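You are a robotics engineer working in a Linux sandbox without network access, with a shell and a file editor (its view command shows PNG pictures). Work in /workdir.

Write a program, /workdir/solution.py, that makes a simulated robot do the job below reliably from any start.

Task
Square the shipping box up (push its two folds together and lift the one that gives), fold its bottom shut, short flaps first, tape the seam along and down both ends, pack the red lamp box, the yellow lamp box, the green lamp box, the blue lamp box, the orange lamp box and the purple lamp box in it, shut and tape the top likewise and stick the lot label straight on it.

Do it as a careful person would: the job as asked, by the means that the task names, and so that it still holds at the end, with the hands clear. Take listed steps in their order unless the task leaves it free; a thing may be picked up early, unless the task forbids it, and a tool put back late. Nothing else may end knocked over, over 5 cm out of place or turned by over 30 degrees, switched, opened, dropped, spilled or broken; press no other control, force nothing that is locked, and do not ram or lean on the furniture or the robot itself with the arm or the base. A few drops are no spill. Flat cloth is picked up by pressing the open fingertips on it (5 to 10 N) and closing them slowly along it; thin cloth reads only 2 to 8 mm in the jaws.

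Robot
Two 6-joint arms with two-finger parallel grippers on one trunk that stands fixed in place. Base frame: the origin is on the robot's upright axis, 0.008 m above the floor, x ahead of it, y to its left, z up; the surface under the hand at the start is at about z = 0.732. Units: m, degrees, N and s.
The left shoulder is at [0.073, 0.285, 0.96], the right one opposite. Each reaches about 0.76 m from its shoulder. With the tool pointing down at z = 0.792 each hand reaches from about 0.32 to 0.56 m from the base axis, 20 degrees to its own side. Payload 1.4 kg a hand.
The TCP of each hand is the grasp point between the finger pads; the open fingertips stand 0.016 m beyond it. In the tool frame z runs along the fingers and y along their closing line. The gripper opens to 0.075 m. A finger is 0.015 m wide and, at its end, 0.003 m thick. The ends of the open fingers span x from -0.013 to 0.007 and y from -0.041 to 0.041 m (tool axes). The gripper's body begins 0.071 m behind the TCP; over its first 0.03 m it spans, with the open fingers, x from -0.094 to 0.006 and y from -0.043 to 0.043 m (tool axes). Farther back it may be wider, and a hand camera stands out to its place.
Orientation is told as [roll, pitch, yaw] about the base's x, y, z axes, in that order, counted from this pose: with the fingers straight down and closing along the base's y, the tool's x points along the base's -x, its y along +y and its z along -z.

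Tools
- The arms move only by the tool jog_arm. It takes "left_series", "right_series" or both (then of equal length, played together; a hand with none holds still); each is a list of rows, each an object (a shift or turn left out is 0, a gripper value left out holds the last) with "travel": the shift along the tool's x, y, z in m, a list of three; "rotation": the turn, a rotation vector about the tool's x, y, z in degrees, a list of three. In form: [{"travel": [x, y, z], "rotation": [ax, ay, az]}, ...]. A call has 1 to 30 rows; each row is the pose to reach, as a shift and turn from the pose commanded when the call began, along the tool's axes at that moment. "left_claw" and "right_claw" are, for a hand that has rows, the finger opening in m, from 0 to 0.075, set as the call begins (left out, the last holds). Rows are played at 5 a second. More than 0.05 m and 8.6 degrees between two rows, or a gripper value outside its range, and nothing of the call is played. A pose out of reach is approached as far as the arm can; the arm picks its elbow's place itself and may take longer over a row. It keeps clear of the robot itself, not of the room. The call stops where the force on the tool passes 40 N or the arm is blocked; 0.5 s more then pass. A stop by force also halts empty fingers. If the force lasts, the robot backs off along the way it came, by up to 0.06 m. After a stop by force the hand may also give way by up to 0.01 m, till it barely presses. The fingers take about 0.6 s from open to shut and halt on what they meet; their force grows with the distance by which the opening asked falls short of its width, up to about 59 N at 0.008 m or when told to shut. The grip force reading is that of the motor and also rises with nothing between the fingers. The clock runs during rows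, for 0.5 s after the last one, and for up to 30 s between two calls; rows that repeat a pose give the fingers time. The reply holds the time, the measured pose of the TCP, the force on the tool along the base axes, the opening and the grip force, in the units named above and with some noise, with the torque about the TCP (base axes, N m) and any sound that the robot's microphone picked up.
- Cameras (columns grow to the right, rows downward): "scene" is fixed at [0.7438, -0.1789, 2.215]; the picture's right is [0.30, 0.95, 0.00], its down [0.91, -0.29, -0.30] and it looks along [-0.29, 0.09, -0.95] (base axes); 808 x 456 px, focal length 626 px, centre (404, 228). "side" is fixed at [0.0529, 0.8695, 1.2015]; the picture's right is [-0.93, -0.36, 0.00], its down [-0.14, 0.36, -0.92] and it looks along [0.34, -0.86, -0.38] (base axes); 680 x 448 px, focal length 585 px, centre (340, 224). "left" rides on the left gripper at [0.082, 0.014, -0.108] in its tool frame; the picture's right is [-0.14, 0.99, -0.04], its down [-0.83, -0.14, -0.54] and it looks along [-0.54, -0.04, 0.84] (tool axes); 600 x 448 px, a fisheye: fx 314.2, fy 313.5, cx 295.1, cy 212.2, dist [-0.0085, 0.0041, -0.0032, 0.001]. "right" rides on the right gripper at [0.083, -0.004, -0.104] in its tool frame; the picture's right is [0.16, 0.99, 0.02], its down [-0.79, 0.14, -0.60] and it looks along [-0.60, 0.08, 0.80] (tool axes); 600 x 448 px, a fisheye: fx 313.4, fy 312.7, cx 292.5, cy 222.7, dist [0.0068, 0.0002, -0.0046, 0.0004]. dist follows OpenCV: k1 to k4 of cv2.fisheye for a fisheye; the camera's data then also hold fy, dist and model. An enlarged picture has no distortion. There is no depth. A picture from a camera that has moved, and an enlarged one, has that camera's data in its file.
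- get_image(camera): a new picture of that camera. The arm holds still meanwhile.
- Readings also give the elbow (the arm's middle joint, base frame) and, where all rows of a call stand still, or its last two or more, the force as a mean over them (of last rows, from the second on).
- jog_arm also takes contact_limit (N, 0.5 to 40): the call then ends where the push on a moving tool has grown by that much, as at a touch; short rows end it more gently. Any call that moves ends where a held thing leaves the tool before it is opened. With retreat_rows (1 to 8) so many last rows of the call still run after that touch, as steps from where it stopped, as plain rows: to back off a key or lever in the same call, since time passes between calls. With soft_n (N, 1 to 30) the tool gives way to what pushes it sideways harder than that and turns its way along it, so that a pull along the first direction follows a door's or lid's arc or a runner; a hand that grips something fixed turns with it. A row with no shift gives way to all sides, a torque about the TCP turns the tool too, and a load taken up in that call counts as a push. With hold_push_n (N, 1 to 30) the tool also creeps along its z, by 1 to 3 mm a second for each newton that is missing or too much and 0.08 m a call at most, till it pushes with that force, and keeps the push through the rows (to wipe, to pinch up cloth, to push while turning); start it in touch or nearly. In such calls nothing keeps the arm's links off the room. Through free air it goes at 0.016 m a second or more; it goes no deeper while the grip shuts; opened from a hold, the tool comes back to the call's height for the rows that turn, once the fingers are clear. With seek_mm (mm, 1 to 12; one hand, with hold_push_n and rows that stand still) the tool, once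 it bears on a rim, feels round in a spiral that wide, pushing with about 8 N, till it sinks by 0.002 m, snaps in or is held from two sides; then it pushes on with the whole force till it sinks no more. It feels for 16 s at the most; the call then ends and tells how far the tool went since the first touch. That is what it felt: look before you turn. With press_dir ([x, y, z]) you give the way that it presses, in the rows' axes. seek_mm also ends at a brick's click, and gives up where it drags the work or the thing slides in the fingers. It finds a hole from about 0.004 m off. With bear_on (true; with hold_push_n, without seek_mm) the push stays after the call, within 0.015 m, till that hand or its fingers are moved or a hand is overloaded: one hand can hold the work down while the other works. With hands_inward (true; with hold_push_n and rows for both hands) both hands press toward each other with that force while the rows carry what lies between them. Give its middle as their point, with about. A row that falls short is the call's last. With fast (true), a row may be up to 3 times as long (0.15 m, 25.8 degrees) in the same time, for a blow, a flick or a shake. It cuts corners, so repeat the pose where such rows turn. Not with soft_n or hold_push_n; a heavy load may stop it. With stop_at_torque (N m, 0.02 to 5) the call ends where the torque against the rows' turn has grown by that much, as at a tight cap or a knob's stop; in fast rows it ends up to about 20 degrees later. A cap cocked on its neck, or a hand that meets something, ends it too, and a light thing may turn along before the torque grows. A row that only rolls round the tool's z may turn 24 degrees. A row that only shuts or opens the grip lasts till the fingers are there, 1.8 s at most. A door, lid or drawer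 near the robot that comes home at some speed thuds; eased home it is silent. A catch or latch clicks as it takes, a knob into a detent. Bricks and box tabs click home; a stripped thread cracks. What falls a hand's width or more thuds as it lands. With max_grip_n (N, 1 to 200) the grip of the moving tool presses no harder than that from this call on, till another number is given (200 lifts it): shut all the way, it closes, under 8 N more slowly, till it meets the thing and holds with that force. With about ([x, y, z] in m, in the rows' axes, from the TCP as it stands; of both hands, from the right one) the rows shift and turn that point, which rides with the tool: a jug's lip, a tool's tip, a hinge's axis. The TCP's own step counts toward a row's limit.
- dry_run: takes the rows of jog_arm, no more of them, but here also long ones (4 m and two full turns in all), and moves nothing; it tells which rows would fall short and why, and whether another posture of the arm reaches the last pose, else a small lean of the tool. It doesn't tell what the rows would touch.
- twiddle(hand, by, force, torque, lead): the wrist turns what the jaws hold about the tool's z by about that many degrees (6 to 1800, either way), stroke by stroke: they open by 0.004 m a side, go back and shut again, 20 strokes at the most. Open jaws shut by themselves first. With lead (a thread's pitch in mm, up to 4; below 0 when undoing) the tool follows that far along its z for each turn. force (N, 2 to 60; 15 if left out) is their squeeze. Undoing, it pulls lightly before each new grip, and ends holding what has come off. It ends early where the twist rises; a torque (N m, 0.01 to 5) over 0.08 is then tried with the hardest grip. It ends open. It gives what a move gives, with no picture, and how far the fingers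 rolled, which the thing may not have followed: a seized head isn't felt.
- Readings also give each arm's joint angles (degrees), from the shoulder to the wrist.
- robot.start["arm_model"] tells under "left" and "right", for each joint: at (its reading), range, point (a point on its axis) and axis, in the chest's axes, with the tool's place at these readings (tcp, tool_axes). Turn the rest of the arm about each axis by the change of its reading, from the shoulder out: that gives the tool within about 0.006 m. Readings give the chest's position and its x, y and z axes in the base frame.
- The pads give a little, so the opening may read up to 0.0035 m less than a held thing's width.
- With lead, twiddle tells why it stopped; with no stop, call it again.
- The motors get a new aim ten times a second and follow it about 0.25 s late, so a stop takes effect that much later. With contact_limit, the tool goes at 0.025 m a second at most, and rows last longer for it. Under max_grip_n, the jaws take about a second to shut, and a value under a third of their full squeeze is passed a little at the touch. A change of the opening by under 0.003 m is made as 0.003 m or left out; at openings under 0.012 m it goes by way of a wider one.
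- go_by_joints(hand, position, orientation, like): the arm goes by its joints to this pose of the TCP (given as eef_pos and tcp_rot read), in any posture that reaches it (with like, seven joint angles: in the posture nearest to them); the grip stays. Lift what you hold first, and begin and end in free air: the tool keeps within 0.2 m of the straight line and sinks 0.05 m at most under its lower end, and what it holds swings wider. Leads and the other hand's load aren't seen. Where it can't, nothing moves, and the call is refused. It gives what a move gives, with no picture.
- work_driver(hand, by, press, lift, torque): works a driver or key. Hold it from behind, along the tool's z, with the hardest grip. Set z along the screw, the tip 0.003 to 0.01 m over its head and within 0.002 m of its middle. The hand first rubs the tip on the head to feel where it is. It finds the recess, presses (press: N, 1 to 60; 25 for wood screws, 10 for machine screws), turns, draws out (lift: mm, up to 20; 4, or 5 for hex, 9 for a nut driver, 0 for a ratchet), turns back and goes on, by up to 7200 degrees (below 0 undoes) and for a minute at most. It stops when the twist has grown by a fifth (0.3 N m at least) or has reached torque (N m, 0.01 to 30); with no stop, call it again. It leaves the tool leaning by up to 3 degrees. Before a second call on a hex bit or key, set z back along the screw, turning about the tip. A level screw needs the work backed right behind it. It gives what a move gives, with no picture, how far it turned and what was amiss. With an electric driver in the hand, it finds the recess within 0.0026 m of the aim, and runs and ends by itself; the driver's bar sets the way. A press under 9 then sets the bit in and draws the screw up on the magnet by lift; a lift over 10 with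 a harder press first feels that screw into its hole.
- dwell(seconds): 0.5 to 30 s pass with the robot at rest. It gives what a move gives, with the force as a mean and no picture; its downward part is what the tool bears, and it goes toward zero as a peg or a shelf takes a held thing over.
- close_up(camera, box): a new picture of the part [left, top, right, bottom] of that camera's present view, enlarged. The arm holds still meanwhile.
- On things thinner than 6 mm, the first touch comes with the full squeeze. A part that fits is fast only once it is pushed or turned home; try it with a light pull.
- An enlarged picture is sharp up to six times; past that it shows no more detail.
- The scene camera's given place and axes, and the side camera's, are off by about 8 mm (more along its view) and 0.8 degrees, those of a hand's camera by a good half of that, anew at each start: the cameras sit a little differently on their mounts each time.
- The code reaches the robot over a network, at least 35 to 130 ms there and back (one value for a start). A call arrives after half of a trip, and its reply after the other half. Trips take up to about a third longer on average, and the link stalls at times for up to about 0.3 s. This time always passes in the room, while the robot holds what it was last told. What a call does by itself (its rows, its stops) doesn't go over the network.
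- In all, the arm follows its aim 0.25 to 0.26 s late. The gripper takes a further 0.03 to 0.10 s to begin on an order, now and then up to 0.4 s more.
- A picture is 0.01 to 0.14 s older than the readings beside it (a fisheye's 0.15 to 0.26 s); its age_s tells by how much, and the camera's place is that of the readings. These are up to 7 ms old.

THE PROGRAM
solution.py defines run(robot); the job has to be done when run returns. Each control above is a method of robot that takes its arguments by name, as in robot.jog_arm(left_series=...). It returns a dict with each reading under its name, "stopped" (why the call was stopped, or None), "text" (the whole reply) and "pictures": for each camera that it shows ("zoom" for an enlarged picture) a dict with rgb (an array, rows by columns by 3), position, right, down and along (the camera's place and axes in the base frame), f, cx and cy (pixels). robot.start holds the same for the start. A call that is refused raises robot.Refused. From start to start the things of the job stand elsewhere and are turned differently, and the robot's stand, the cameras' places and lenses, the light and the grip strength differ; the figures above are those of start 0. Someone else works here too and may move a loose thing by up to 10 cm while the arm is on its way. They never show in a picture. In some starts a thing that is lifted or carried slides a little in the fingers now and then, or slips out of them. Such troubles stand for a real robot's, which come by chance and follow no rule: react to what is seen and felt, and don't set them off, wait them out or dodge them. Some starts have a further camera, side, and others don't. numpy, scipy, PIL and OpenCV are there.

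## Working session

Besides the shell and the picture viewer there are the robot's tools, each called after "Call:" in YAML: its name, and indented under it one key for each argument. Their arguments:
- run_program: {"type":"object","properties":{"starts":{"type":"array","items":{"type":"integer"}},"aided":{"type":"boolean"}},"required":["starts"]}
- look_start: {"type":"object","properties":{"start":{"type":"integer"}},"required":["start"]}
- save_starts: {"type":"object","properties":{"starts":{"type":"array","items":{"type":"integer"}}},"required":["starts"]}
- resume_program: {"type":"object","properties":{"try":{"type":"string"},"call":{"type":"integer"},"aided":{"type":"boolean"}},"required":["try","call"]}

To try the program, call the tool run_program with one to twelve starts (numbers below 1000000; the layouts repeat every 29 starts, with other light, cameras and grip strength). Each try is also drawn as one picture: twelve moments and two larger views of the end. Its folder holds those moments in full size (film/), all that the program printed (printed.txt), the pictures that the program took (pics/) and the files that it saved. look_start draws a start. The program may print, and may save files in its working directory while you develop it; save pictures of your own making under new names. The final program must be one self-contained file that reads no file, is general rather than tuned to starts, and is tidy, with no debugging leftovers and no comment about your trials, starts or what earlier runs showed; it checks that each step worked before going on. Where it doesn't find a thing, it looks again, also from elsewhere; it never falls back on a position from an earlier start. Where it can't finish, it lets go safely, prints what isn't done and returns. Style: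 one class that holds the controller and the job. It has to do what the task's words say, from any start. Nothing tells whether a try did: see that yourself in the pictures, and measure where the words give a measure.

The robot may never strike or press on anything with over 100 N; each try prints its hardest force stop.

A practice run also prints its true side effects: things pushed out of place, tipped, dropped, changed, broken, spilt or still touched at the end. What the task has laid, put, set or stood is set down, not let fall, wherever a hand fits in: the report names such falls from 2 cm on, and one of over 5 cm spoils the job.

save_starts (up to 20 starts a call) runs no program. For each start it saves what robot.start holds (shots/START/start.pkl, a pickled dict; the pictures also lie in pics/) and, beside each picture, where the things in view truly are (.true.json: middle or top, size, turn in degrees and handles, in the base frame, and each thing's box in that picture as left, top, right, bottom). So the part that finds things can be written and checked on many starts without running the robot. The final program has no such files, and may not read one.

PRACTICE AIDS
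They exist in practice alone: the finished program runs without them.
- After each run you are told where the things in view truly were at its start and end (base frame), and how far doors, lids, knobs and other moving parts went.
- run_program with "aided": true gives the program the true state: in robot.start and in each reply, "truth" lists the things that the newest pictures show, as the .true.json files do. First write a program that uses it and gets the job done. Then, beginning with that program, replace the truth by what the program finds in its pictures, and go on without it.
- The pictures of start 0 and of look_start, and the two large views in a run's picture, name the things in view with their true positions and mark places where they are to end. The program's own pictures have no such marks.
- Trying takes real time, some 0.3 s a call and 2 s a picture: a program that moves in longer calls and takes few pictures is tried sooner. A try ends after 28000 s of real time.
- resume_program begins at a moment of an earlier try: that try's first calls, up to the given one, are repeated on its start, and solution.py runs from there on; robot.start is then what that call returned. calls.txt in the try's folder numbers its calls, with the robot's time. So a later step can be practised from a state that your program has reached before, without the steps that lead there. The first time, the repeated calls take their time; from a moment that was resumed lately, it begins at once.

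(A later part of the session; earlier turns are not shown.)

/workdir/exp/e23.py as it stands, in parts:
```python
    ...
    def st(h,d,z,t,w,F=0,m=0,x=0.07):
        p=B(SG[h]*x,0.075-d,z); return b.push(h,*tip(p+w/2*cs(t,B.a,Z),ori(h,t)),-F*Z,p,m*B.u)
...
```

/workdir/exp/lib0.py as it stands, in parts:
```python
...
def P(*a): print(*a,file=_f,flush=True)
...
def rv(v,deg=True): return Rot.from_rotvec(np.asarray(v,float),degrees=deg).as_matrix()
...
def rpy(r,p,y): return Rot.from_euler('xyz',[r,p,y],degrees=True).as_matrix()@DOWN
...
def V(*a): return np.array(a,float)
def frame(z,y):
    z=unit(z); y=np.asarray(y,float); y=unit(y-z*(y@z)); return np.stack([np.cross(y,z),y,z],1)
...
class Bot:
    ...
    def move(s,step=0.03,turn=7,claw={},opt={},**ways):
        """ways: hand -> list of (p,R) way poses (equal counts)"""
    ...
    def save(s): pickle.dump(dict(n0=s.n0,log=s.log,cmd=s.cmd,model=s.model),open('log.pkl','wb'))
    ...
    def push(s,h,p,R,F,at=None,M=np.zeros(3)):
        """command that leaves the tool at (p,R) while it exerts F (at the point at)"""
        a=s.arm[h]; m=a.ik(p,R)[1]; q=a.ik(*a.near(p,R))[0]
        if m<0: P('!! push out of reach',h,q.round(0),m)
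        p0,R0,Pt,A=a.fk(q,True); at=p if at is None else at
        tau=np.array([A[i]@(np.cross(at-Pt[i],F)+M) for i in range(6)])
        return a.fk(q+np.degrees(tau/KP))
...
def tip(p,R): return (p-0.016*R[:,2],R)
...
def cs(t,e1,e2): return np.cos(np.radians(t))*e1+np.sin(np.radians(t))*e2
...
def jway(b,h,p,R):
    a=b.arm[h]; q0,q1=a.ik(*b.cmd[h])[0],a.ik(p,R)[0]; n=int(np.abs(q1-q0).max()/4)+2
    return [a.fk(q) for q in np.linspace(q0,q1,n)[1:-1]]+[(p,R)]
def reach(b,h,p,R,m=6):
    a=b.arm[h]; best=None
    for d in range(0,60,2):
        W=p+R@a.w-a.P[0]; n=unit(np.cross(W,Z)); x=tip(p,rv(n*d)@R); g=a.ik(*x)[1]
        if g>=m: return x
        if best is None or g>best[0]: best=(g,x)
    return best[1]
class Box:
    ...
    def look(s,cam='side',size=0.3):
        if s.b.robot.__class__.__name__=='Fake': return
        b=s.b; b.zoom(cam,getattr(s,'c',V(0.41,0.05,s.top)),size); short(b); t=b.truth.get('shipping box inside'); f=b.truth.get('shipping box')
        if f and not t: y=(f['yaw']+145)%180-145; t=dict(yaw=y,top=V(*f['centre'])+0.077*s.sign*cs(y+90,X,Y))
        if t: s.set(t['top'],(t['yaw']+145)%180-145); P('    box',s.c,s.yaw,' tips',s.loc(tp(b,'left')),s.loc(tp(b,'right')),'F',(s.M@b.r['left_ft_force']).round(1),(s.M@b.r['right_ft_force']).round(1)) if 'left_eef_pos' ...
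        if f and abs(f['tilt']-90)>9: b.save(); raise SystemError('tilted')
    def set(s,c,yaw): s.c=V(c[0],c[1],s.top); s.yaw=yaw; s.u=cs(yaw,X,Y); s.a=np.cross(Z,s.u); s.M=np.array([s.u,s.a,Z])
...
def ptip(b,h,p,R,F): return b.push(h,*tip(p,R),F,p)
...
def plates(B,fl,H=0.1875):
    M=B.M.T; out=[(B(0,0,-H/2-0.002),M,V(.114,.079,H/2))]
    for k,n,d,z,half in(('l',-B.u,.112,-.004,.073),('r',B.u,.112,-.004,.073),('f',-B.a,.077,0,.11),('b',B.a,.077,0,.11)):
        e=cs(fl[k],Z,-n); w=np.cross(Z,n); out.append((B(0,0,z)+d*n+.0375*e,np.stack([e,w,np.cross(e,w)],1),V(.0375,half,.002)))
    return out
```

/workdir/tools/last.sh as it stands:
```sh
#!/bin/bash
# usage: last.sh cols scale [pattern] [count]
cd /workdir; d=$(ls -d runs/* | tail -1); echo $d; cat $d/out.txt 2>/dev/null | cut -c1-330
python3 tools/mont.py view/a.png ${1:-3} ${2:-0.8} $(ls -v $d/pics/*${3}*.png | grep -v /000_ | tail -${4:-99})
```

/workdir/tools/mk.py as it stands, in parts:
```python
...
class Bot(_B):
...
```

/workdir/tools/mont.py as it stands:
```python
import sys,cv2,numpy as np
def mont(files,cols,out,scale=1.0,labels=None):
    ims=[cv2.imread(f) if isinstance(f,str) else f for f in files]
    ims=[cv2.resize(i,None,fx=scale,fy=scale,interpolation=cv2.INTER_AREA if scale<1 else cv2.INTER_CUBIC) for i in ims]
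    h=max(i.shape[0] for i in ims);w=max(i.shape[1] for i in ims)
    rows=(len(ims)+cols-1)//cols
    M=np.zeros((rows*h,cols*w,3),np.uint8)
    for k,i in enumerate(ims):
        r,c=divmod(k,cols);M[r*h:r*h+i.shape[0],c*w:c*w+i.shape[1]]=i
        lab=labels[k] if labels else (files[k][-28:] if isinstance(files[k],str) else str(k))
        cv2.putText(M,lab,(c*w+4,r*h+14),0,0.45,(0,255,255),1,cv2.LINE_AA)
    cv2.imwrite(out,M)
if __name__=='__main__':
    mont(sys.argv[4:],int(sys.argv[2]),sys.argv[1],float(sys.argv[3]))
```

```bash
cd /workdir; tools/last.sh 4 0.5 zoom 11; cat exp/lib0.py
```

```text
runs/039_start3
  [124] [0.364, -0.015, 0.866] -89.0 90 th [87.4, 87.4] bb=58.4 fb=-1.0 lb=86.1 rb=88.9
    box [ 0.44   -0.012   0.9205] -89.0  tips [-0.0731  0.0765 -0.007 ] [0.127  0.0594 0.0364] F [0.7 0.6 3.3] [-1.5  1.1 -1.4]
  [126] [0.362, -0.013, 0.864] -89.0 90 th [87.4, 87.4] bb=59.3 fb=-1.1 lb=86.2 rb=88.9
    box [ 0.439  -0.012   0.9205] -89.0  tips [-0.0736  0.0768 -0.0084] [0.0536 0.0354 0.0301] F [-0.3  0.   1.3] [ 0.7 -1.7  3.2]
  [128] [0.335, -0.002, 0.864] -94.0 90 th [92.5, 87.5] bb=33.7 fb=-1.2 lb=81.6 rb=88.3
    box [ 0.411  -0.007   0.9205] -94.0  tips [-0.1351  0.0615  0.0384] [0.0532 0.0627 0.0281] F [-0.1 -2.4 -1.2] [0.2 1.2 2.3]
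  [130] [0.277, 0.039, 0.864] -112.0 90 th [92.5, 87.5] bb=30.3 bt=-1.4 lb=80.5 rb=88.2
    box [0.348  0.01   0.9205] -112.0  tips [-0.1551  0.0814  0.0382] [ 0.058   0.0881 -0.0318] F [-0.5  0.1 -0.4] [0.3 1.  0.8]
  [132] [0.243, 0.073, 0.864] -125.0 90 th [87.5, 87.5] bb=30.2 fb=-1.2 lb=80.4 rb=88.2
    box [0.306  0.029  0.9205] -125.0  tips [-0.1781  0.0896  0.0382] [0.1591 0.0226 0.1278] F [ 0.7  0.2 -1. ] [0.  2.1 0.3]
!! push out of reach left [  -1.   10.  102.   86.   40. -116.] -35.640086526071485
!! push out of reach left [   7.    9.  106.   86.   35. -116.] -28.196895052854586
!! out of reach left 7 18 [   2.   34.   76.  105.   35. -154.] -35.6
  [134] [0.243, 0.073, 0.864] -125.0 90 th [87.5, 87.5] bb=30.2 fb=-1.2 lb=80.4 lt=0.2 rb=88.2
    box [0.306  0.029  0.9205] -125.0  tips [-0.0855 -0.0783  0.0466] [0.159  0.0227 0.1279] F [-1.8  0.5  1.2] [0.4 1.6 0.3]
!! push out of reach left [   7.    9.  106.   86.   35. -116.] -28.196895052854586
!! push out of reach left [   5.    9.  110.   86.   28. -116.] -11.363889000035954
  [137] [0.355, -0.025, 0.893] -56.0 94 th [87.7, 92.3] bb=27.8 fb=-3.2 lb=79.9 lt=0.2 rb=88.0
    box [0.416  0.028  0.9205] -56.0  tips [-0.0921 -0.0643  0.0366] [ 0.0159 -0.231   0.1279] F [-3.3 -1.4 -1.5] [ 0.4 -0.  -0.9]
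  [139] [0.389, -0.026, 0.923] -47.0 104 th [89.9, 90.1] bb=18.3 fb=19.4 lb=81.1 lt=0.2 rb=81.3
    box [0.448  0.039  0.9205] -47.0  tips [-0.0911 -0.0388  0.0503] [-0.0342 -0.2615  0.1279] F [-2.   1.8  8.3] [ 0.2 -0.3 -0.1]
import numpy as np, cv2, pickle, time
from scipy.optimize import least_squares
from scipy.spatial.transform import Rotation as Rot
np.set_printoptions(precision=4,suppress=True,linewidth=170)
_f=open('out.txt','w') if __name__!='lib0' else None
def P(*a): print(*a,file=_f,flush=True)
DOWN=np.diag([-1.,1,-1])
def rv(v,deg=True): return Rot.from_rotvec(np.asarray(v,float),degrees=deg).as_matrix()
def tov(R): return Rot.from_matrix(R).as_rotvec(degrees=True)
def rpy(r,p,y): return Rot.from_euler('xyz',[r,p,y],degrees=True).as_matrix()@DOWN
def torpy(R): return Rot.from_matrix(R@DOWN).as_euler('xyz',degrees=True)
def unit(v): v=np.asarray(v,float); return v/np.linalg.norm(v)
def V(*a): return np.array(a,float)
def frame(z,y):
    z=unit(z); y=np.asarray(y,float); y=unit(y-z*(y@z)); return np.stack([np.cross(y,z),y,z],1)
def sang(a,b,n): return np.degrees(np.arctan2(np.cross(a,b)@n,a@b-(a@n)*(b@n)))
class Arm:
    def __init__(s,m,chest=(0,0,0.96)):
        I=[0,1,3,4,5,6]; c=np.array(chest)
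        s.q0=np.array(m['at'])[I]; s.rng=np.array(m['range'])[I]
        s.P=np.array(m['point'])[I]+c; s.A=np.array([unit(m['axis'][i]) for i in I])
        s.p0=np.array(m['tcp'])+c
        s.R0=Rot.from_matrix(np.array(m['tool_axes']).T).as_matrix()
        s.W0=s.P[5]+s.A[5]*((s.P[4]-s.P[5])@s.A[5])
        s.w=s.R0.T@(s.W0-s.p0)
        n=s.A[1]; f=lambda v:v-n*(v@n)
        s.l1=np.linalg.norm(f(s.P[2]-s.P[1])); s.l2=np.linalg.norm(f(s.P[3]-s.P[2])); s.l3=np.linalg.norm(f(s.W0-s.P[3]))
        s.e0=np.cross(n,[0,0,1]); s.l0=(s.P[1]-s.P[0])@s.e0
        s.sign=np.array([s.A[0][2],1,1,1,np.sign(s.A[4]@np.cross(n,s.W0-s.P[3])),np.sign(s.A[5]@s.R0[:,2])])
        s.g0=s.geo(s.p0,s.R0)[0]
    def fk(s,q,pts=False):
        R=np.eye(3);t=np.zeros(3);out=[];ax=[]
        for P,A,d in zip(s.P,s.A,np.asarray(q)-s.q0):
            out.append(R@P+t); ax.append(R@A)
            r=rv(A*d); t=R@(P-r@P)+t; R=R@r
        if pts: return R@s.p0+t,R@s.R0,np.array(out),np.array(ax)
        return R@s.p0+t,R@s.R0
    def geo(s,p,R):
        W=p+R@s.w; d=W-s.P[0]; az=np.arctan2(d[1],d[0]); e=V(np.cos(az),np.sin(az),0); n=V(-e[1],e[0],0)
        z=R[:,2]; u=unit(z-n*(z@n)); a5=np.cross(n,u)
        K=W-s.l3*u; r=(K-s.P[0])@e-s.l0; h=K[2]-s.P[1][2]; D=np.hypot(r,h)
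        slack=s.l1+s.l2-D; D=min(D,s.l1+s.l2-1e-6); D=max(D,0.02)
        b=np.arccos(np.clip((s.l1**2+D*D-s.l2**2)/(2*s.l1*D),-1,1)); c=np.arccos(np.clip((s.l2**2+D*D-s.l1**2)/(2*s.l2*D),-1,1))
        el=np.arctan2(h,r); p1=-(el+b); p2=-(el-c); p3=np.arctan2(-u[2],u@e)
        return np.r_[np.degrees([az,p1,p2-p1,p3-p2]),sang(u,z,a5),sang(a5,R[:,0],z)],slack
    def ik(s,p,R):
        g,slack=s.geo(np.asarray(p,float),R)
        mid=s.rng.mean(1); q=(s.q0+s.sign*(g-s.g0)-mid+180)%360-180+mid
        return q,min((q-s.rng[:,0]).min(),(s.rng[:,1]-q).min(),slack*1000)
    def near(s,p,R,m=1.5):
        q,g=s.ik(p,R)
        if g>=m: return p,R
        lo,hi=s.rng[:,0]+m,s.rng[:,1]-m; lo[2]=max(lo[2],24); t=p+0.016*R[:,2]
        def f(q): a,A=s.fk(q); return np.r_[(a+0.016*A[:,2]-t)*1000,0.25*tov(A@R.T)]
        return s.fk(least_squares(f,np.clip(q,lo+.1,hi-.1),bounds=(lo,hi),max_nfev=25).x)
class Bot:
    def __init__(s,robot,model=None):
        s.robot=robot; s.r=robot.start; s.n=0
        s.model=s.r.get('arm_model') or model; s.truth={t['name']:t for t in s.r.get('truth',[])}; s.cams=dict(s.r['pictures'])
        s.arm={h:Arm(s.model[h]) for h in('left','right')}
        s.log=[]; s.n0=0
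        if 'left_eef_pos' in s.r: s.cmd={h:s.pose(h) for h in s.arm}
    def pose(s,h): return np.array(s.r[h+'_eef_pos']),rpy(*s.r[h+'_tcp_rot'])
    def q(s,h): return np.array(s.r[h+'_joint angles'])[[0,1,3,4,5,6]]
    def call(s,name,**k):
        r=getattr(s.robot,name)(**k); s.n+=1
        if 'left_eef_pos' in r: s.r=r
        if 'truth' in r: s.truth={t['name']:t for t in r['truth']}
        s.log.append((name,k,{a:b for a,b in r.items() if a!='pictures'},dict(s.cmd)))
        return r
    def show(s,tag='',hands=('left','right')):
        for h in hands:
            p,R=s.pose(h);c,C=s.cmd[h]
            P(f'[{s.n}] {tag} {h[0]} p',p,'err mm',np.round((p-c)*1000,1),'deg',np.round(tov(R@C.T),1),'F',s.r[h+'_ft_force'],'w',s.r[h+'_gripper_width'],s.r['stopped'] or '')
    def pic(s,cam): return s.call('get_image',camera=cam)['pictures'][cam]
    def zoom(s,cam,X,size,info=None):
        if cam not in s.cams: s.cams[cam]=s.pic(cam)
        p=s.cams[cam]; d=np.asarray(X)-p['position']; z=d@p['along']
        u=p['cx']+p['f']*(d@p['right'])/z; v=p['cy']+p['f']*(d@p['down'])/z; a=p['f']*size/z/2
        W,H=2*p['cx'],2*p['cy']; a=min(a,H/2); b=a*W/H; u=np.clip(u,b,W-b); v=np.clip(v,a,H-a)
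        return s.call('close_up',camera=cam,box=[int(u-b),int(v-a),int(u+b),int(v+a)])['pictures']['zoom']
    def move(s,step=0.03,turn=7,claw={},opt={},**ways):
        """ways: hand -> list of (p,R) way poses (equal counts)"""
        ways={h:([w] if isinstance(w,tuple) else list(w)) for h,w in ways.items()}
        rows={h:[] for h in ways}; last={h:s.cmd[h] for h in ways}
        for k in range(len(next(iter(ways.values())))):
            n=1
            for h in ways:
                p,R=ways[h][k]; n=max(n,np.ceil(np.linalg.norm(p-last[h][0])/step-1e-6),np.ceil(np.linalg.norm(tov(R@last[h][1].T))/turn-1e-6))
            for h in ways:
                p,R=ways[h][k]; p=np.asarray(p,float); a,A=last[h]; w=tov(R@A.T)
                rows[h]+=[(a+(p-a)*t,rv(w*t)@A) for t in np.arange(1,n+1)/n]; last[h]=(p,R)
        for h in rows:
            m=[s.arm[h].ik(*x) for x in rows[h]]; i=np.argmin([x[1] for x in m])
            if m[i][1]<0: P('!! out of reach',h,i,len(m),m[i][0].round(0),round(m[i][1],1))
            rows[h]=[s.arm[h].near(*x) for x in rows[h]]
        N=len(next(iter(rows.values())))
        i=-30
        while i+30<N:
            i+=30; k=dict(opt)
            for h in rows:
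                a,A=s.cmd[h]
                k[h+'_series']=[{'travel':(A.T@(p-a)).tolist(),'rotation':tov(A.T@R).tolist()} for p,R in rows[h][i:i+30]]
                if h in claw: k[h+'_claw']=claw[h]
                s.cmd[h]=rows[h][i:i+30][-1]
            r=s.call('jog_arm',**k)
            if 'out of reach' in r['text']: P('!!!! SHORT',r['text'][-400:])
            if r['stopped']:
                P('STOP',r['stopped'])
                s.call('dwell',seconds=0.8)
                for h in s.arm: s.cmd[h]=s.pose(h)
                if 'held thing' not in r['stopped']: break
                k=int(r['stopped'].split()[3]); i+=k-1
                return s.move(step,turn,claw,opt,**{h:rows[h][i:] for h in rows})
        return r
    def grip(s,h,w,n=3,**opt): return s.move(claw={h:w},opt=opt,**{h:[s.cmd[h]]*n})
    def goj(s,h,p,R):
        q,m=s.arm[h].ik(p,R)
        if m<0: P('!! goj out of reach',h,q,m)
        s.cmd[h]=(np.asarray(p,float),R)
        return s.call('go_by_joints',hand=h,position=list(map(float,p)),orientation=torpy(R).tolist(),like=np.insert(q,2,0).tolist())
    def save(s): pickle.dump(dict(n0=s.n0,log=s.log,cmd=s.cmd,model=s.model),open('log.pkl','wb'))
    def tr(s,*keys):
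        o=[]
        for n,t in s.truth.items():
            if n=='shipping box' or any(k in n for k in keys): o.append(f"{n}: {t.get('centre')} yaw {t.get('yaw')} tilt {t.get('tilt')} {t.get('handles','')}")
            elif 'now' in t: o.append(n[13:].replace(' flap','')+f" {t['now']}")
        P('   truth:','; '.join(o))
    def push(s,h,p,R,F,at=None,M=np.zeros(3)):
        """command that leaves the tool at (p,R) while it exerts F (at the point at)"""
        a=s.arm[h]; m=a.ik(p,R)[1]; q=a.ik(*a.near(p,R))[0]
        if m<0: P('!! push out of reach',h,q.round(0),m)
        p0,R0,Pt,A=a.fk(q,True); at=p if at is None else at
        tau=np.array([A[i]@(np.cross(at-Pt[i],F)+M) for i in range(6)])
        return a.fk(q+np.degrees(tau/KP))
KP=V(80,80,80,10,10,10)
Z=V(0,0,1);X=V(1,0,0);Y=V(0,1,0)
def tip(p,R): return (p-0.016*R[:,2],R)
def project(p,X):
    X=np.asarray(X,float); d=X-p['position']
    x,y,z=d@p['right'],d@p['down'],d@p['along']
    if p.get('model')=='fisheye':
        r=np.hypot(x,y)+1e-12; th=np.arctan2(r,z); k=p['dist']
        td=th*(1+k[0]*th**2+k[1]*th**4+k[2]*th**6+k[3]*th**8)
        return np.stack([p['cx']+p['f']*td*x/r,p['cy']+p['fy']*td*y/r],-1)
    return np.stack([p['cx']+p['f']*x/z,p['cy']+p['f']*y/z],-1)
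def hzoom(b,h,Xs,a=40):
    p=b.pic(h)
    for x in Xs:
        u,v=project(p,x); u=np.clip(u,a*4/3,600-a*4/3); v=np.clip(v,a,448-a)
        b.call('close_up',camera=h,box=[int(u-a*4/3),int(v-a),int(u+a*4/3),int(v+a)])
def tp(b,h): p,R=b.pose(h); return p+0.016*R[:,2]
def cs(t,e1,e2): return np.cos(np.radians(t))*e1+np.sin(np.radians(t))*e2
def short(b):
    t=b.truth; s=t.get('shipping box',{})
    P(f'  [{b.n}]',s.get('centre'),s.get('yaw'),s.get('tilt'),'th',[v['now'] for k,v in t.items() if 'wall' in k][:2],' '.join(k[13]+k.split()[3][0]+'='+str(v['now']) for k,v in sorted(t.items()) if 'flap' in k))
ROLL=V(0.166,-0.030,0); COM=V(0.05,0.01,0)
def gunR(mot,lean):
    gx=-cs(lean,Z,mot); gz=np.cross(Z,mot); return np.stack([gx,np.cross(gz,gx),gz],1)
class Gun:
    def __init__(s,b,beta,G,W=4.0): s.b=b; s.T=rv(Y*-beta)@frame(-Z,Y); s.G=G; s.W=W
    def cmd(s,roller,Rg,F=V(0,0,0)):
        a=s.b.arm['left']; p=roller+Rg@(s.G-ROLL); R=Rg@s.T; q,m=a.ik(p,R)
        if m<0: P('!! gun out of reach',q.round(0),m)
        _,_,Pt,A=a.fk(q,True); c=roller+Rg@(COM-ROLL)
        tau=np.array([A[i]@(np.cross(roller-Pt[i],F)+np.cross(c-Pt[i],s.W*Z)) for i in range(6)])
        return a.fk(q+np.degrees(tau/KP))
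    def now(s):
        p,R=s.b.pose('left'); Rg=R@s.T.T; return p-Rg@(s.G-ROLL),Rg
def seg(a,b,r0,r1=None,n=None):
    a,b=np.asarray(a,float),np.asarray(b,float); r1=r0 if r1 is None else r1
    n=n or int(np.ceil(np.linalg.norm(b-a)/max(0.008,min(r0,r1))))+1
    return np.c_[np.linspace(a,b,n),np.linspace(r0,r1,n)]
def hand_balls(w):
    B=[seg((-.044,0,-.17),(-.044,0,-.10),.031),seg((.088,0,-.113),(.088,0,-.113),.02,n=1),seg((-.02,0,-.125),(.07,0,-.115),.008)]
    for s in(-1,1):
        y=lambda t:s*(w/2+t)
        B+=[seg((.003,y(.0015),.014),(.003,y(.02),-.066),.002),seg((-.006,y(.0015),.014),(-.048,y(.012),-.037),.002),seg((-.048,y(.012),-.037),(-.092,y(.012),-.058),.003),
            seg((.003,y(.0015),.014),(.003,y(.0015),-.066),.002),seg((-.006,y(.0015),.014),(-.048,y(.0015),-.037),.002),
            seg((0,y(.016),-.063),(-.089,y(.016),-.063),.006),seg((-.004,s*.033,-.08),(-.084,s*.033,-.08),.01)]
    B+=[seg((x,-.033,-.08),(x,.033,-.08),.01) for x in(-.004,-.044,-.084)]
    return np.vstack(B)
def place(B,p,R): return np.c_[B[:,:3]@R.T+p,B[:,3]]
def arm_balls(a,q,w):
    p,R,Pt,A=a.fk(q,True); W=p+R@a.w; n=A[1]
    J=[x-n*((x-W)@n) for x in Pt[1:4]]; f=unit(J[2]-J[1]); up=np.cross(f,n); out=np.cross(unit(W-J[2]),n)
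    return np.vstack([seg(J[0],J[1],.045),seg(J[1]+.05*up,J[2],.04,.037),seg(J[2],W,.037),seg(W,W+.055*out,.033),place(hand_balls(w),p,R)])
GUNB=np.vstack([seg((-.115,0,0),(-.01,0,0),.016),seg((.166,-.03,-.018),(.166,-.03,.018),.0125),seg((.154,-.006,-.025),(.154,-.006,.025),.003)]+[seg((.059+.04*np.cos(t),.029+.04*np.sin(t),-.015),(.059+.04*np.cos(t),.029+.04*np.sin(t),.015),.0155) for t in np.arange(16)*np.pi/8])
def gap(A,B): return (np.linalg.norm(A[:,None,:3]-B[None,:,:3],axis=2)-A[:,3,None]-B[None,:,3]).min()
def boxgap(A,c,R,half):
    d=np.abs((A[:,:3]-c)@R)-half; return (np.linalg.norm(np.maximum(d,0),axis=1)+np.minimum(d.max(1),0)-A[:,3]).min()
def jway(b,h,p,R):
    a=b.arm[h]; q0,q1=a.ik(*b.cmd[h])[0],a.ik(p,R)[0]; n=int(np.abs(q1-q0).max()/4)+2
    return [a.fk(q) for q in np.linspace(q0,q1,n)[1:-1]]+[(p,R)]
def reach(b,h,p,R,m=6):
    a=b.arm[h]; best=None
    for d in range(0,60,2):
        W=p+R@a.w-a.P[0]; n=unit(np.cross(W,Z)); x=tip(p,rv(n*d)@R); g=a.ik(*x)[1]
        if g>=m: return x
        if best is None or g>best[0]: best=(g,x)
    return best[1]
class Box:
    def __init__(s,b,top,sign=1): s.b=b; s.top=top; s.sign=sign
    def look(s,cam='side',size=0.3):
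        if s.b.robot.__class__.__name__=='Fake': return
        b=s.b; b.zoom(cam,getattr(s,'c',V(0.41,0.05,s.top)),size); short(b); t=b.truth.get('shipping box inside'); f=b.truth.get('shipping box')
        if f and not t: y=(f['yaw']+145)%180-145; t=dict(yaw=y,top=V(*f['centre'])+0.077*s.sign*cs(y+90,X,Y))
        if t: s.set(t['top'],(t['yaw']+145)%180-145); P('    box',s.c,s.yaw,' tips',s.loc(tp(b,'left')),s.loc(tp(b,'right')),'F',(s.M@b.r['left_ft_force']).round(1),(s.M@b.r['right_ft_force']).round(1)) if 'left_eef_pos' in b.r else 0
        if f and abs(f['tilt']-90)>9: b.save(); raise SystemError('tilted')
    def set(s,c,yaw): s.c=V(c[0],c[1],s.top); s.yaw=yaw; s.u=cs(yaw,X,Y); s.a=np.cross(Z,s.u); s.M=np.array([s.u,s.a,Z])
    def __call__(s,x,y,z): return s.c+V(x,y,z)@s.M
    def loc(s,p): return s.M@(p-s.c)
def ptip(b,h,p,R,F): return b.push(h,*tip(p,R),F,p)
def jac(b,h,q,at):
    _,_,Pt,A=b.arm[h].fk(q,True); return np.cross(A,at-Pt).T
def felt(b,h):
    """force that the tip exerts, from how far it trails its command"""
    q=b.q(h); at=tp(b,h); J=jac(b,h,q,at); c,C=b.cmd[h]; dq=np.radians(b.arm[h].ik(c,C)[0]-b.arm[h].ik(*b.pose(h))[0])
    return np.linalg.solve(J/KP@J.T,J@dq)
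class Servo:
    def __init__(s,b,cap=12): s.b=b; s.F={'left':0*Z,'right':0*Z}; s.cap=cap
    def go(s,step=0.008,turn=5,gain=1,**k):
        b=s.b; b.move(step=step,turn=turn,**{h:ptip(b,h,p,R,s.F[h]) for h,(p,R) in k.items()})
        for h in k:
            F=s.F[h]+gain*(felt(b,h)-s.F[h]); s.F[h]=F*min(1,s.cap/(np.linalg.norm(F)+1e-9))
def plates(B,fl,H=0.1875):
    M=B.M.T; out=[(B(0,0,-H/2-0.002),M,V(.114,.079,H/2))]
    for k,n,d,z,half in(('l',-B.u,.112,-.004,.073),('r',B.u,.112,-.004,.073),('f',-B.a,.077,0,.11),('b',B.a,.077,0,.11)):
        e=cs(fl[k],Z,-n); w=np.cross(Z,n); out.append((B(0,0,z)+d*n+.0375*e,np.stack([e,w,np.cross(e,w)],1),V(.0375,half,.002)))
    return out
```

View /workdir/view/a.png

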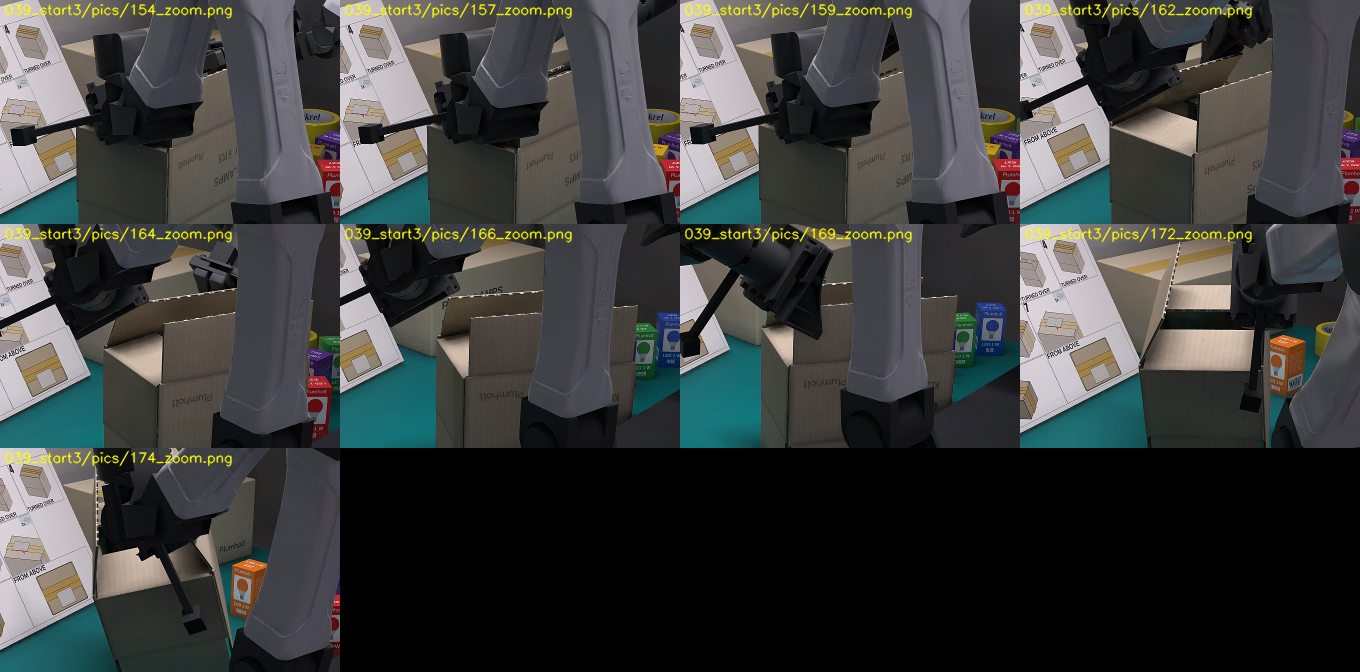

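```bash
cd /workdir
cat tools/dry.py tools/mk.py tools/last.sh
cat > exp/e24.py <<'E'
def run(robot):
    b=Bot(robot); T=0.733
    B=Box(b,T+0.1875); B.set((0.44,0.027),-59); fl=dict(l=0,r=0,f=0,b=0)
    global EXTRA; EXTRA=lambda pose:([],plates(B,fl))
    def fold(h,k,end,sk):
        n,d,z,M={'l':(-B.u,.112,-.004,.27),'r':(B.u,.112,-.004,.27),'f':(-B.a,.077,0,.42),'b':(B.a,.077,0,.42)}[k]
        C=B(0,0,z)+d*n; w=np.cross(Z,n); sg=np.sign(w@(C-b.arm[h].P[0])); w=w*sg
        def ori(s,sk):
            N=-cs(s,Z,n); D=cs(sk,cs(s,n,-Z),w); R=frame(cs(13,D,N),N)
            return R if R[:,0]@w<0 else R@rv(Z*180)
        off=-0.005*w
        def edge(al,F,up=0):
            E=C+0.075*cs(al,Z,-n)+up*Z+off; p=E+0.027*cs(30,n,-Z)+0.003*cs(30,Z,n)
            return b.push(h,*tip(p,ori(30,sk)),-F*M/0.42*cs(10,Z,n),E)
        def face(al,F,s,up=0):
            p=C+0.054*cs(al,Z,-n)+0.004*Z+up*Z+off
            return ptip(b,h,p,ori(s,sk*0.5),-F*M/0.42*Z)
        b.move(**{h:jway(b,h,*edge(0,0,0.04))},claw={h:0})
        b.move(**{h:[edge(0,0,0.005),edge(5,10)]},step=0.012); B.look()
        for st in([(15,13),(30,9)],[(45,7.5),(60,7.5)]):
            fl[k]=st[-1][0]; b.move(**{h:[edge(*x) for x in st]},step=0.008); B.look()
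        fl[k]=end; b.move(**{h:[face(75,8,50),face(90,8,62),face(end,8,70)]},step=0.008); B.look()
        fl[k]=55; b.move(**{h:[face(75,3,70),face(55,0,70),face(45,0,60,0.01),edge(20,0,0.05)]},step=0.015); B.look()
    B.look()
    b.move(left=jway(b,'left',*reach(b,'left',V(0.3,0.3,1.05),rpy(0,0,-20))))
    fold('right','r',110,30); fold('right','l',110,30)
    b.move(right=jway(b,'right',*reach(b,'right',V(0.33,-0.25,1.05),rpy(0,0,20))))
    fold('left','b',92,35); fold('left','f',92,35)
    b.save()
E
python3 tools/mk.py e24 022 54; python3 tools/dry.py 3
```

```text
"""dry.py start [every]: runs solution.py against a kinematic stand-in; prints gaps, draws view/a.png"""
import sys,os,runpy,numpy as np,cv2; sys.path[:0]=['/workdir/tools','/workdir/exp']
from lib0 import *; import truth as T, draw
s=int(sys.argv[1]); S=T.start(s); tr=T.truth(s); S['truth']=list(tr.values())
os.makedirs('/tmp/dry',exist_ok=True); os.chdir('/tmp/dry')
G=runpy.run_path('/workdir/solution.py')
A={h:Arm(S['arm_model'][h]) for h in('left','right')}
lamps=[(V(*t['centre']),rv(Z*t['yaw']),V(*t['size'])/2) for n,t in tr.items() if 'lamp' in n]
class Fake:
    Refused=RuntimeError
    def __init__(s):
        s.pose={h:(V(*S[h+'_eef_pos']),rpy(*S[h+'_tcp_rot'])) for h in A}; s.w={h:.075 for h in A}; s.n=0; s.fr=[]
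        if 'CMD' in G: s.pose={h:(np.array(c[0]),np.array(c[1])) for h,c in G['CMD'].items()}
        s.w.update(G.get('WID',{})); s.start=s.rep()
    def rep(s):
        r=dict(S); r['stopped']=None; r['text']=''
        for h in A: r[h+'_eef_pos']=s.pose[h][0]; r[h+'_tcp_rot']=torpy(s.pose[h][1]); r[h+'_gripper_width']=s.w[h]; r[h+'_joint angles']=np.insert(A[h].ik(*s.pose[h])[0],2,0)
        r['pictures']=dict(S['pictures'],zoom=S['pictures']['scene']); return r
    def jog_arm(s,**k):
        s.n+=1; P0=dict(s.pose); N=max(len(k.get(h+'_series',[])) for h in A); worst=np.full(6,999.); ex=G['run'].__globals__.get('EXTRA',lambda pose:([],[]))
        for h in A: s.w[h]=k.get(h+'_claw',s.w[h])
        for i in range(N):
            for h in A:
                if h+'_series' in k: x=k[h+'_series'][i]; s.pose[h]=(P0[h][0]+P0[h][1]@x['travel'],P0[h][1]@rv(x['rotation']))
            Q={h:A[h].ik(*s.pose[h]) for h in A}; B=[arm_balls(A[h],Q[h][0],s.w[h]) for h in A]
            worst=np.minimum(worst,[gap(*B)*1000,min(boxgap(np.vstack(B),*l) for l in lamps)*1000,Q['left'][1],Q['right'][1]]+[min([boxgap(x[np.linalg.norm(x[:,:3]-s.pose[h][0],axis=1)>0.035],*l) for l in ex(s.pose)[1]]+[.999])*1000 for x,h in zip(B,A)])
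        print(s.n,'arms %.0f lamps %.0f margin %.0f %.0f box %.0f %.0f'%tuple(worst),Q['left'][0].round(),Q['right'][0].round())
        s.fr.append((s.n,B,dict(s.pose)))
        return s.rep()
    def go_by_joints(s,hand,position,orientation,like=None): s.n+=1; s.pose[hand]=(V(*position),rpy(*orientation)); return s.rep()
    def __getattr__(s,n):
        def f(**k): s.n+=1; return s.rep()
        return f
F=Fake(); G['run'](F)
if len(sys.argv)>2:
    ex=G['run'].__globals__.get('EXTRA',lambda pose:([],[])); ims=[]
    for n,B,pose in F.fr:
        if str(n) in sys.argv[2].split(','):
            e,bx=ex(pose); ims.append(np.vstack([draw.view(B+e,lamps+bx,az,el,txt=str(n)) for az,el in[(0,89),(10,15)]]))
    cv2.imwrite('/workdir/view/a.png',np.hstack(ims))
import sys,pickle,glob,numpy as np
src=open('/workdir/exp/lib0.py').read()
if len(sys.argv)>2:
    d=glob.glob(f'/workdir/runs/{sys.argv[2]}*')[0]; D=pickle.load(open(d+'/log.pkl','rb'))
    n0=D.get('n0',0); n=int(sys.argv[3]) if len(sys.argv)>3 else n0+len(D['log'])
    cmd=D['log'][n-n0-1][3]
    src+=f"\nMODEL={D['model']!r}\nCMD={ {h:(np.asarray(c[0]).tolist(),c[1].tolist()) for h,c in cmd.items()}!r}\n"
    src+=f"""_B=Bot
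class Bot(_B):
    def __init__(s,robot):
        _B.__init__(s,robot,MODEL); s.n=s.n0={n}
        s.cmd={{h:(np.array(c[0]),np.array(c[1])) for h,c in CMD.items()}}
"""
    r=[x[2] for x in D['log'][:n-n0] if 'left_eef_pos' in x[2]][-1]; src+=f"WID={ {h:r[h+'_gripper_width'] for h in cmd}!r}\n"
    print(d,n)
open('/workdir/solution.py','w').write(src+open(f'/workdir/exp/{sys.argv[1]}.py').read())
#!/bin/bash
# usage: last.sh cols scale [pattern] [count]
cd /workdir; d=$(ls -d runs/* | tail -1); echo $d; cat $d/out.txt 2>/dev/null | cut -c1-330
python3 tools/mont.py view/a.png ${1:-3} ${2:-0.8} $(ls -v $d/pics/*${3}*.png | grep -v /000_ | tail -${4:-99})
/workdir/runs/022_start3 54
1 arms 283 lamps 116 margin 2 29 box 47 159 [  3. -10.  94.  81.  90. -17.] [  0.   0. 110.  59.  90.   0.]
2 arms 190 lamps 118 margin 7 29 box 181 44 [  3. -10.  94.  81.  90. -17.] [ 41.  31.  68.  50. 134. -22.]
3 arms 182 lamps 193 margin 7 41 box 181 5 [  3. -10.  94.  81.  90. -17.] [ 42.  34.  78.  44. 130. -20.]
4 arms 151 lamps 188 margin 7 41 box 181 -4 [  3. -10.  94.  81.  90. -17.] [ 46.  36.  75.  47. 132. -16.]
5 arms 134 lamps 184 margin 7 41 box 181 5 [  3. -10.  94.  81.  90. -17.] [ 50.  39.  75.  46. 134. -11.]
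6 arms 135 lamps 187 margin 7 4 box 181 3 [  3. -10.  94.  81.  90. -17.] [37. 51. 50. 69. 97.  0.]
7 arms 163 lamps 196 margin 7 2 box 181 -3 [  3. -10.  94.  81.  90. -17.] [ 44.  34.  62.  56. 136. -18.]
8 arms 138 lamps 214 margin 7 33 box 181 37 [  3. -10.  94.  81.  90. -17.] [43. 28. 75. 33. 59. 44.]
9 arms 142 lamps 214 margin 7 57 box 181 1 [  3. -10.  94.  81.  90. -17.] [41. 31. 85. 29. 62. 42.]
10 arms 191 lamps 213 margin 7 57 box 190 -4 [  3. -10.  94.  81.  90. -17.] [37. 30. 87. 28. 59. 39.]
11 arms 218 lamps 213 margin 7 55 box 190 -1 [  3. -10.  94.  81.  90. -17.] [34. 31. 91. 23. 57. 36.]
12 arms 151 lamps 202 margin 7 15 box 190 2 [  3. -10.  94.  81.  90. -17.] [45. 55. 42. 71. 88. 19.]
13 arms 135 lamps 197 margin 7 2 box 190 -4 [  3. -10.  94.  81.  90. -17.] [39. 27. 74. 35. 57. 41.]
14 arms 181 lamps 212 margin 7 6 box 190 60 [  3. -10.  94.  81.  90. -17.] [12. -1. 85. 82. 90. -8.]
15 arms 211 lamps 213 margin 11 6 box 49 175 [ 35.  14.  95.  19. 108. -56.] [12. -1. 85. 82. 90. -8.]
16 arms 209 lamps 213 margin 62 6 box -3 175 [ 36.  18. 106.  20. 105. -54.] [12. -1. 85. 82. 90. -8.]
17 arms 193 lamps 213 margin 65 6 box -11 175 [ 41.  16. 110.  17. 108. -51.] [12. -1. 85. 82. 90. -8.]
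18 arms 186 lamps 213 margin 60 6 box -20 175 [ 45.  16. 115.  10. 111. -48.] [12. -1. 85. 82. 90. -8.]
19 arms 146 lamps 213 margin 26 6 box -13 175 [ 35.  39.  67.  62.  88. -29.] [12. -1. 85. 82. 90. -8.]
20 arms 171 lamps 213 margin 19 6 box -4 175 [ 39.  12.  96.  21. 110. -53.] [12. -1. 85. 82. 90. -8.]
21 arms 176 lamps 213 margin 24 6 box 36 175 [29. 28. 71. 64. 39.  1.] [12. -1. 85. 82. 90. -8.]
22 arms 188 lamps 213 margin 27 6 box 3 175 [27. 31. 81. 56. 46. -1.] [12. -1. 85. 82. 90. -8.]
23 arms 231 lamps 213 margin 27 6 box -4 207 [24. 37. 74. 61. 44. -7.] [12. -1. 85. 82. 90. -8.]
24 arms 254 lamps 213 margin 26 6 box -10 224 [ 21.  42.  70.  62.  43. -11.] [12. -1. 85. 82. 90. -8.]
25 arms 199 lamps 213 margin 3 6 box -7 224 [ 35.  41.  64.  67.  79. -18.] [12. -1. 85. 82. 90. -8.]
26 arms 167 lamps 213 margin 2 6 box -4 224 [26. 33. 62. 71. 38. -3.] [12. -1. 85. 82. 90. -8.]
```

Call:
resume_program:
  try: "022_start3"
  call: 54
  aided: true

```text
start 3: the program crashed; ended at 141 s after 40 calls; force stops 0; side effects: small carton is still touched; small carton back bottom is still touched; picture: runs/040_start3/film.png
truly, at the start (base frame, m): shipping box middle [0.472, 0.069, 0.735], turned -88.0 degrees; red lamp box middle [0.316, -0.224, 0.777], turned 42.0 degrees; shipping box inside top [0.423, 0.068, 0.811], turned -88.0 degrees; yellow lamp box middle [0.383, -0.257, 0.777], turned -160.0 degrees; green lamp box middle [0.384, -0.418, 0.777], turned -133.0 degrees; blue lamp box middle [0.371, -0.509, 0.777], turned 38.0 degrees; orange lamp box middle [0.493, -0.281, 0.777], turned 177.0 degrees; purple lamp box middle [0.378, -0.332, 0.777], turned -2.0 degrees; lot label middle [0.499, 0.501, 0.808], turned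 -67.0 degrees; shipping box front bottom flap middle [0.379, 0.066, 0.735], turned to 0.0 degrees (shut 90.0, open 0.0); shipping box back bottom flap middle [0.383, -0.083, 0.744], turned to 0.0 degrees (shut 90.0, open 0.0); shipping box left bottom flap middle [0.382, 0.102, 0.741], turned to 0.0 degrees (shut 90.0, open 0.0); shipping box back wall middle [0.477, -0.081, 0.744], turned to 178.0 degrees (shut 90.0, open 0.0); shipping box left wall middle [0.471, 0.104, 0.741], turned to 2.0 degrees (shut 90.0, open 0.0); shipping box back top flap middle [0.57, -0.078, 0.744], turned to 0.0 degrees (shut 90.0, open 0.0); shipping box left top flap middle [0.561, 0.107, 0.741], turned to 0.0 degrees (shut 90.0, open 0.0)
truly, at the end (base frame, m): shipping box middle [0.184, -0.089, 0.844], turned -81.0 degrees; red lamp box middle [0.316, -0.224, 0.777], turned 42.0 degrees; shipping box inside top [0.231, -0.08, 0.922], turned -81.0 degrees; yellow lamp box middle [0.383, -0.257, 0.777], turned -160.0 degrees; green lamp box middle [0.384, -0.418, 0.777], turned -133.0 degrees; blue lamp box middle [0.371, -0.509, 0.777], turned 38.0 degrees; orange lamp box middle [0.493, -0.281, 0.777], turned 177.0 degrees; purple lamp box middle [0.378, -0.332, 0.777], turned -2.0 degrees; lot label middle [0.499, 0.501, 0.808], turned -67.0 degrees; shipping box back wall middle [0.266, 0.032, 0.888], turned to 45.0 degrees (shut 90.0, open 0.0); shipping box back bottom flap middle [0.268, 0.033, 0.91], turned to -163.3 degrees (shut 90.0, open 0.0); shipping box back top flap middle [0.31, 0.036, 0.805], turned to -6.2 degrees (shut 90.0, open 0.0); shipping box left wall middle [0.207, 0.081, 0.862], turned to 135.0 degrees (shut 90.0, open 0.0); shipping box left top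 flap middle [0.245, 0.085, 0.781], turned to -1.1 degrees (shut 90.0, open 0.0); shipping box left bottom flap middle [0.173, 0.074, 0.945], turned to 8.6 degrees (shut 90.0, open 0.0); shipping box right bottom flap middle [0.2, -0.139, 0.949], turned to 7.8 degrees (shut 90.0, open 0.0)
truly, parts that move: shipping box front bottom flap turns from 90 (shut) to 0 (open) degrees: 0 at the start, -5.3 to 5 on the way, -5.3 at the end; shipping box back bottom flap turns from 90 (shut) to 0 (open) degrees: 0 at the start, -163.3 to 9.4 on the way, -163.3 at the end; shipping box left bottom flap turns from 90 (shut) to 0 (open) degrees: 0 at the start, -1 to 32.4 on the way, 8.6 at the end; shipping box back wall turns from 90 (shut) to 0 (open) degrees: 178 at the start, 45 to 178 on the way, 45 at the end; shipping box left wall turns from 90 (shut) to 0 (open) degrees: 2 at the start, 2 to 135 on the way, 135 at the end; shipping box back top flap turns from 90 (shut) to 0 (open) degrees: 0 at the start, -8.2 to 3.6 on the way, -6.2 at the end; shipping box left top flap turns from 90 (shut) to 0 (open) degrees: 0 at the start, -1.1 to 0.9 on the way, -1.1 at the end; shipping box front top flap turns from 90 (shut) to 0 (open) degrees: 0 at the start, -1.3 to 0 on the way, -0.7 at the end
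Traceback (most recent call last):
  File "solution.py", line 267, in run
    fold('left','b',92,35); fold('left','f',92,35)
                            ~~~~^^^^^^^^^^^^^^^^^^
  File "solution.py", line 258, in fold
    b.move(**{h:[edge(0,0,0.005),edge(5,10)]},step=0.012); B.look()
                                                           ~~~~~~^^
  File "solution.py", line 209, in look
    if f and abs(f['tilt']-90)>9: b.save(); raise SystemError('tilted')
                                            ^^^^^^^^^^^^^^^^^^^^^^^^^^^
SystemError: tilted
```

```bash
cd /workdir; tools/last.sh 5 0.42 zoom 20
```

```text
runs/040_start3
  [56] [0.372, -0.009, 0.864] -59.0 90 th [92.9, 87.1] bb=0.5 fb=0.0 lb=-0.0 rb=-0.0
    box [0.438  0.03   0.9205] -59.0  tips [-0.0052  0.0794  0.0443] [ 0.2287 -0.258   0.0128] F [-1.4 -0.9 -1.1] [0.1 2.1 0.2]
!! out of reach left 0 21 [ 28.  53.  14. 102.  85. -26.] -20.1
  [60] [0.383, 0.007, 0.864] -50.0 90 th [87.1, 92.9] bb=0.5 fb=0.2 lb=-1.0 rb=-0.0
    box [0.442  0.056  0.9205] -50.0  tips [-0.2651  0.0921  0.0518] [ 0.1481 -0.0475  0.0554] F [0.8 0.8 0.6] [ 3.9 -3.7  5.3]
  [62] [0.368, 0.029, 0.864] -50.0 90 th [78.9, 101.1] bb=0.5 fb=0.9 lb=-1.0 rb=1.8
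    box [0.427  0.078  0.9205] -50.0  tips [-0.2387  0.0895  0.0518] [ 0.1482 -0.0466  0.0571] F [0.4 1.  1.3] [2.4 0.1 8.1]
  [64] [0.363, 0.039, 0.864] -50.0 90 th [74.4, 105.6] bb=0.5 fb=2.5 lb=-1.0 rb=1.5
    box [0.422  0.088  0.9205] -50.0  tips [-0.2278  0.0869  0.0518] [ 0.1474 -0.0448  0.0593] F [0.4 0.6 1.3] [ 5.4 -2.8 12.1]
  [66] [0.363, 0.049, 0.864] -51.0 90 th [71.7, 108.3] bb=-8.3 fb=1.0 ft=-1.3 lb=-1.0 rb=30.5
    box [0.422  0.098  0.9205] -51.0  tips [-0.2215  0.0766  0.0518] [ 0.1276 -0.0382 -0.0151] F [1.6 0.7 0.4] [ 1.2 -3.6  2.9]
!! push out of reach right [ 39.  55.  24.  86. 108.  -0.] -7.043534248999839
  [68] [0.354, 0.064, 0.864] -51.0 90 th [75.8, 75.8] bb=-3.7 fb=1.0 lb=-1.0 rb=12.1
    box [0.414  0.112  0.9205] -51.0  tips [-0.2056  0.074   0.0518] [ 0.1897 -0.0529  0.1017] F [1.  0.7 0.6] [-1.4  5.5  2. ]
  [71] [0.311, 0.161, 0.864] -45.0 89 th [72.0, 108.0] bb=-3.7 fb=-0.8 lb=1.1 rb=11.0
    box [0.365  0.215  0.9205] -45.0  tips [-0.0928  0.0592  0.0518] [-0.0234 -0.0313  0.0573] F [1.3 0.2 0.1] [-2.4  4.4 10.5]
  [73] [0.317, 0.15, 0.873] -44.0 89 th [72.8, 107.2] bb=-3.7 fb=-0.5 lb=1.1 rb=11.0
    box [0.373  0.202  0.9205] -44.0  tips [-0.1065  0.0645  0.0518] [-0.0165 -0.0315  0.0635] F [-0.3  0.7  0.8] [-3.4 -3.3  7.2]
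  [75] [0.328, 0.139, 0.882] -44.0 87 th [73.4, 106.6] bb=-3.7 fb=5.0 lb=1.1 rb=11.0
    box [0.387  0.185  0.9205] -44.0  tips [-0.1284  0.067   0.0518] [-0.007  -0.0226  0.0665] F [ 0.2  1.3 -0.6] [ 0.1 -0.4 14.7]
!! push out of reach right [47. 61. 24. 72. 67. 20.] -13.420572697276922
!! push out of reach right [50. 61. 24. 72. 79. 20.] -21.497068490022862
!! push out of reach right [53. 63. 24. 71. 87. 20.] -24.570000373369204
  [77] [0.324, 0.141, 0.88] -46.0 85 th [74.3, 74.3] fb=0.8 ft=-0.7 lb=1.1 rb=10.9
    box [0.383  0.184  0.9205] -46.0  tips [-0.1286  0.0661  0.0518] [ 0.0196 -0.0405 -0.0388] F [0.1 0.9 0.9] [ 0.6 -1.5  0.8]
!! push out of reach right [53. 59. 24. 72. 87. 20.] -37.030700077608
!! push out of reach right [54. 57. 24. 72. 88. 21.] -46.109650532458744
!! push out of reach right [51. 56. 24. 71. 77. 23.] -42.19218248651912
  [79] [0.329, 0.14, 0.882] -46.0 87 th [74.4, 105.6] bb=-3.7 fb=0.6 lb=1.1 lt=0.4 rb=10.9
    box [0.39   0.184  0.9205] -46.0  tips [-0.1334  0.061   0.0518] [-0.0432 -0.0267  0.1015] F [ 0.9 -0.1  0. ] [0.3 8.1 3.4]
  [83] [0.373, 0.131, 0.864] -70.0 91 th [77.3, 102.7] bb=-2.4 fb=0.6 lb=4.4 lt=0.4 rb=10.9
    box [0.446  0.158  0.9205] -70.0  tips [-0.0677  0.1094  0.0494] [ 0.3433 -0.2456  0.1294] F [-0.9 -2.3 17.7] [ 0.5 -0.1 -0.7]
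  [85] [0.36, 0.126, 0.864] -70.0 90 th [102.7, 77.3] bb=-2.4 fb=-3.1 lb=24.4 rb=10.9
    box [0.432  0.153  0.9205] -70.0  tips [-0.0426  0.1016  0.0508] [ 0.3434 -0.2308  0.1294] F [ 2.1  2.9 14.8] [ 0.2  0.8 -0.3]
  [87] [0.353, 0.123, 0.863] -70.0 89 th [102.7, 77.3] bb=-0.3 fb=-5.3 lb=32.4 rb=10.9
    box [0.424  0.15   0.9205] -70.0  tips [-0.04    0.1002  0.049 ] [ 0.3433 -0.2222  0.1294] F [-1.5  3.5 19.8] [-0.3  0.5 -0.5]
  [89] [0.252, 0.019, 0.864] -54.0 90 th [95.2, 84.8] bb=-101.4 bt=-8.2 lb=8.6 lt=0.9
    box [0.314  0.064  0.9205] -54.0  tips [-0.0541  0.1969 -0.0821] [ 0.2638 -0.1687  0.1294] F [-1.8 -2.3  1.4] [-1.   0.1  0.8]
  [91] [0.254, 0.022, 0.864] -54.0 90 th [95.4, 84.6] bb=-61.5 bt=-6.2 lb=8.6 rb=10.9
    box [0.317  0.067  0.9205] -54.0  tips [-0.0494  0.2374  0.0463] [ 0.2644 -0.1729  0.1294] F [ 0.2 -1.3  0.6] [ 0.  -0.5 -0.5]
  [94] [0.184, -0.089, 0.844] -81.0 65 th [45.0, 135.0] bb=-163.2 bt=-6.2 lb=8.6 lt=-1.1 rb=7.8
    box [ 0.231  -0.08    0.9205] -81.0  tips [-0.1288  0.0923 -0.0645] [0.1825 0.074  0.1294] F [-0.3  2.2  0.2] [ 0.2 -0.   0.5]
```

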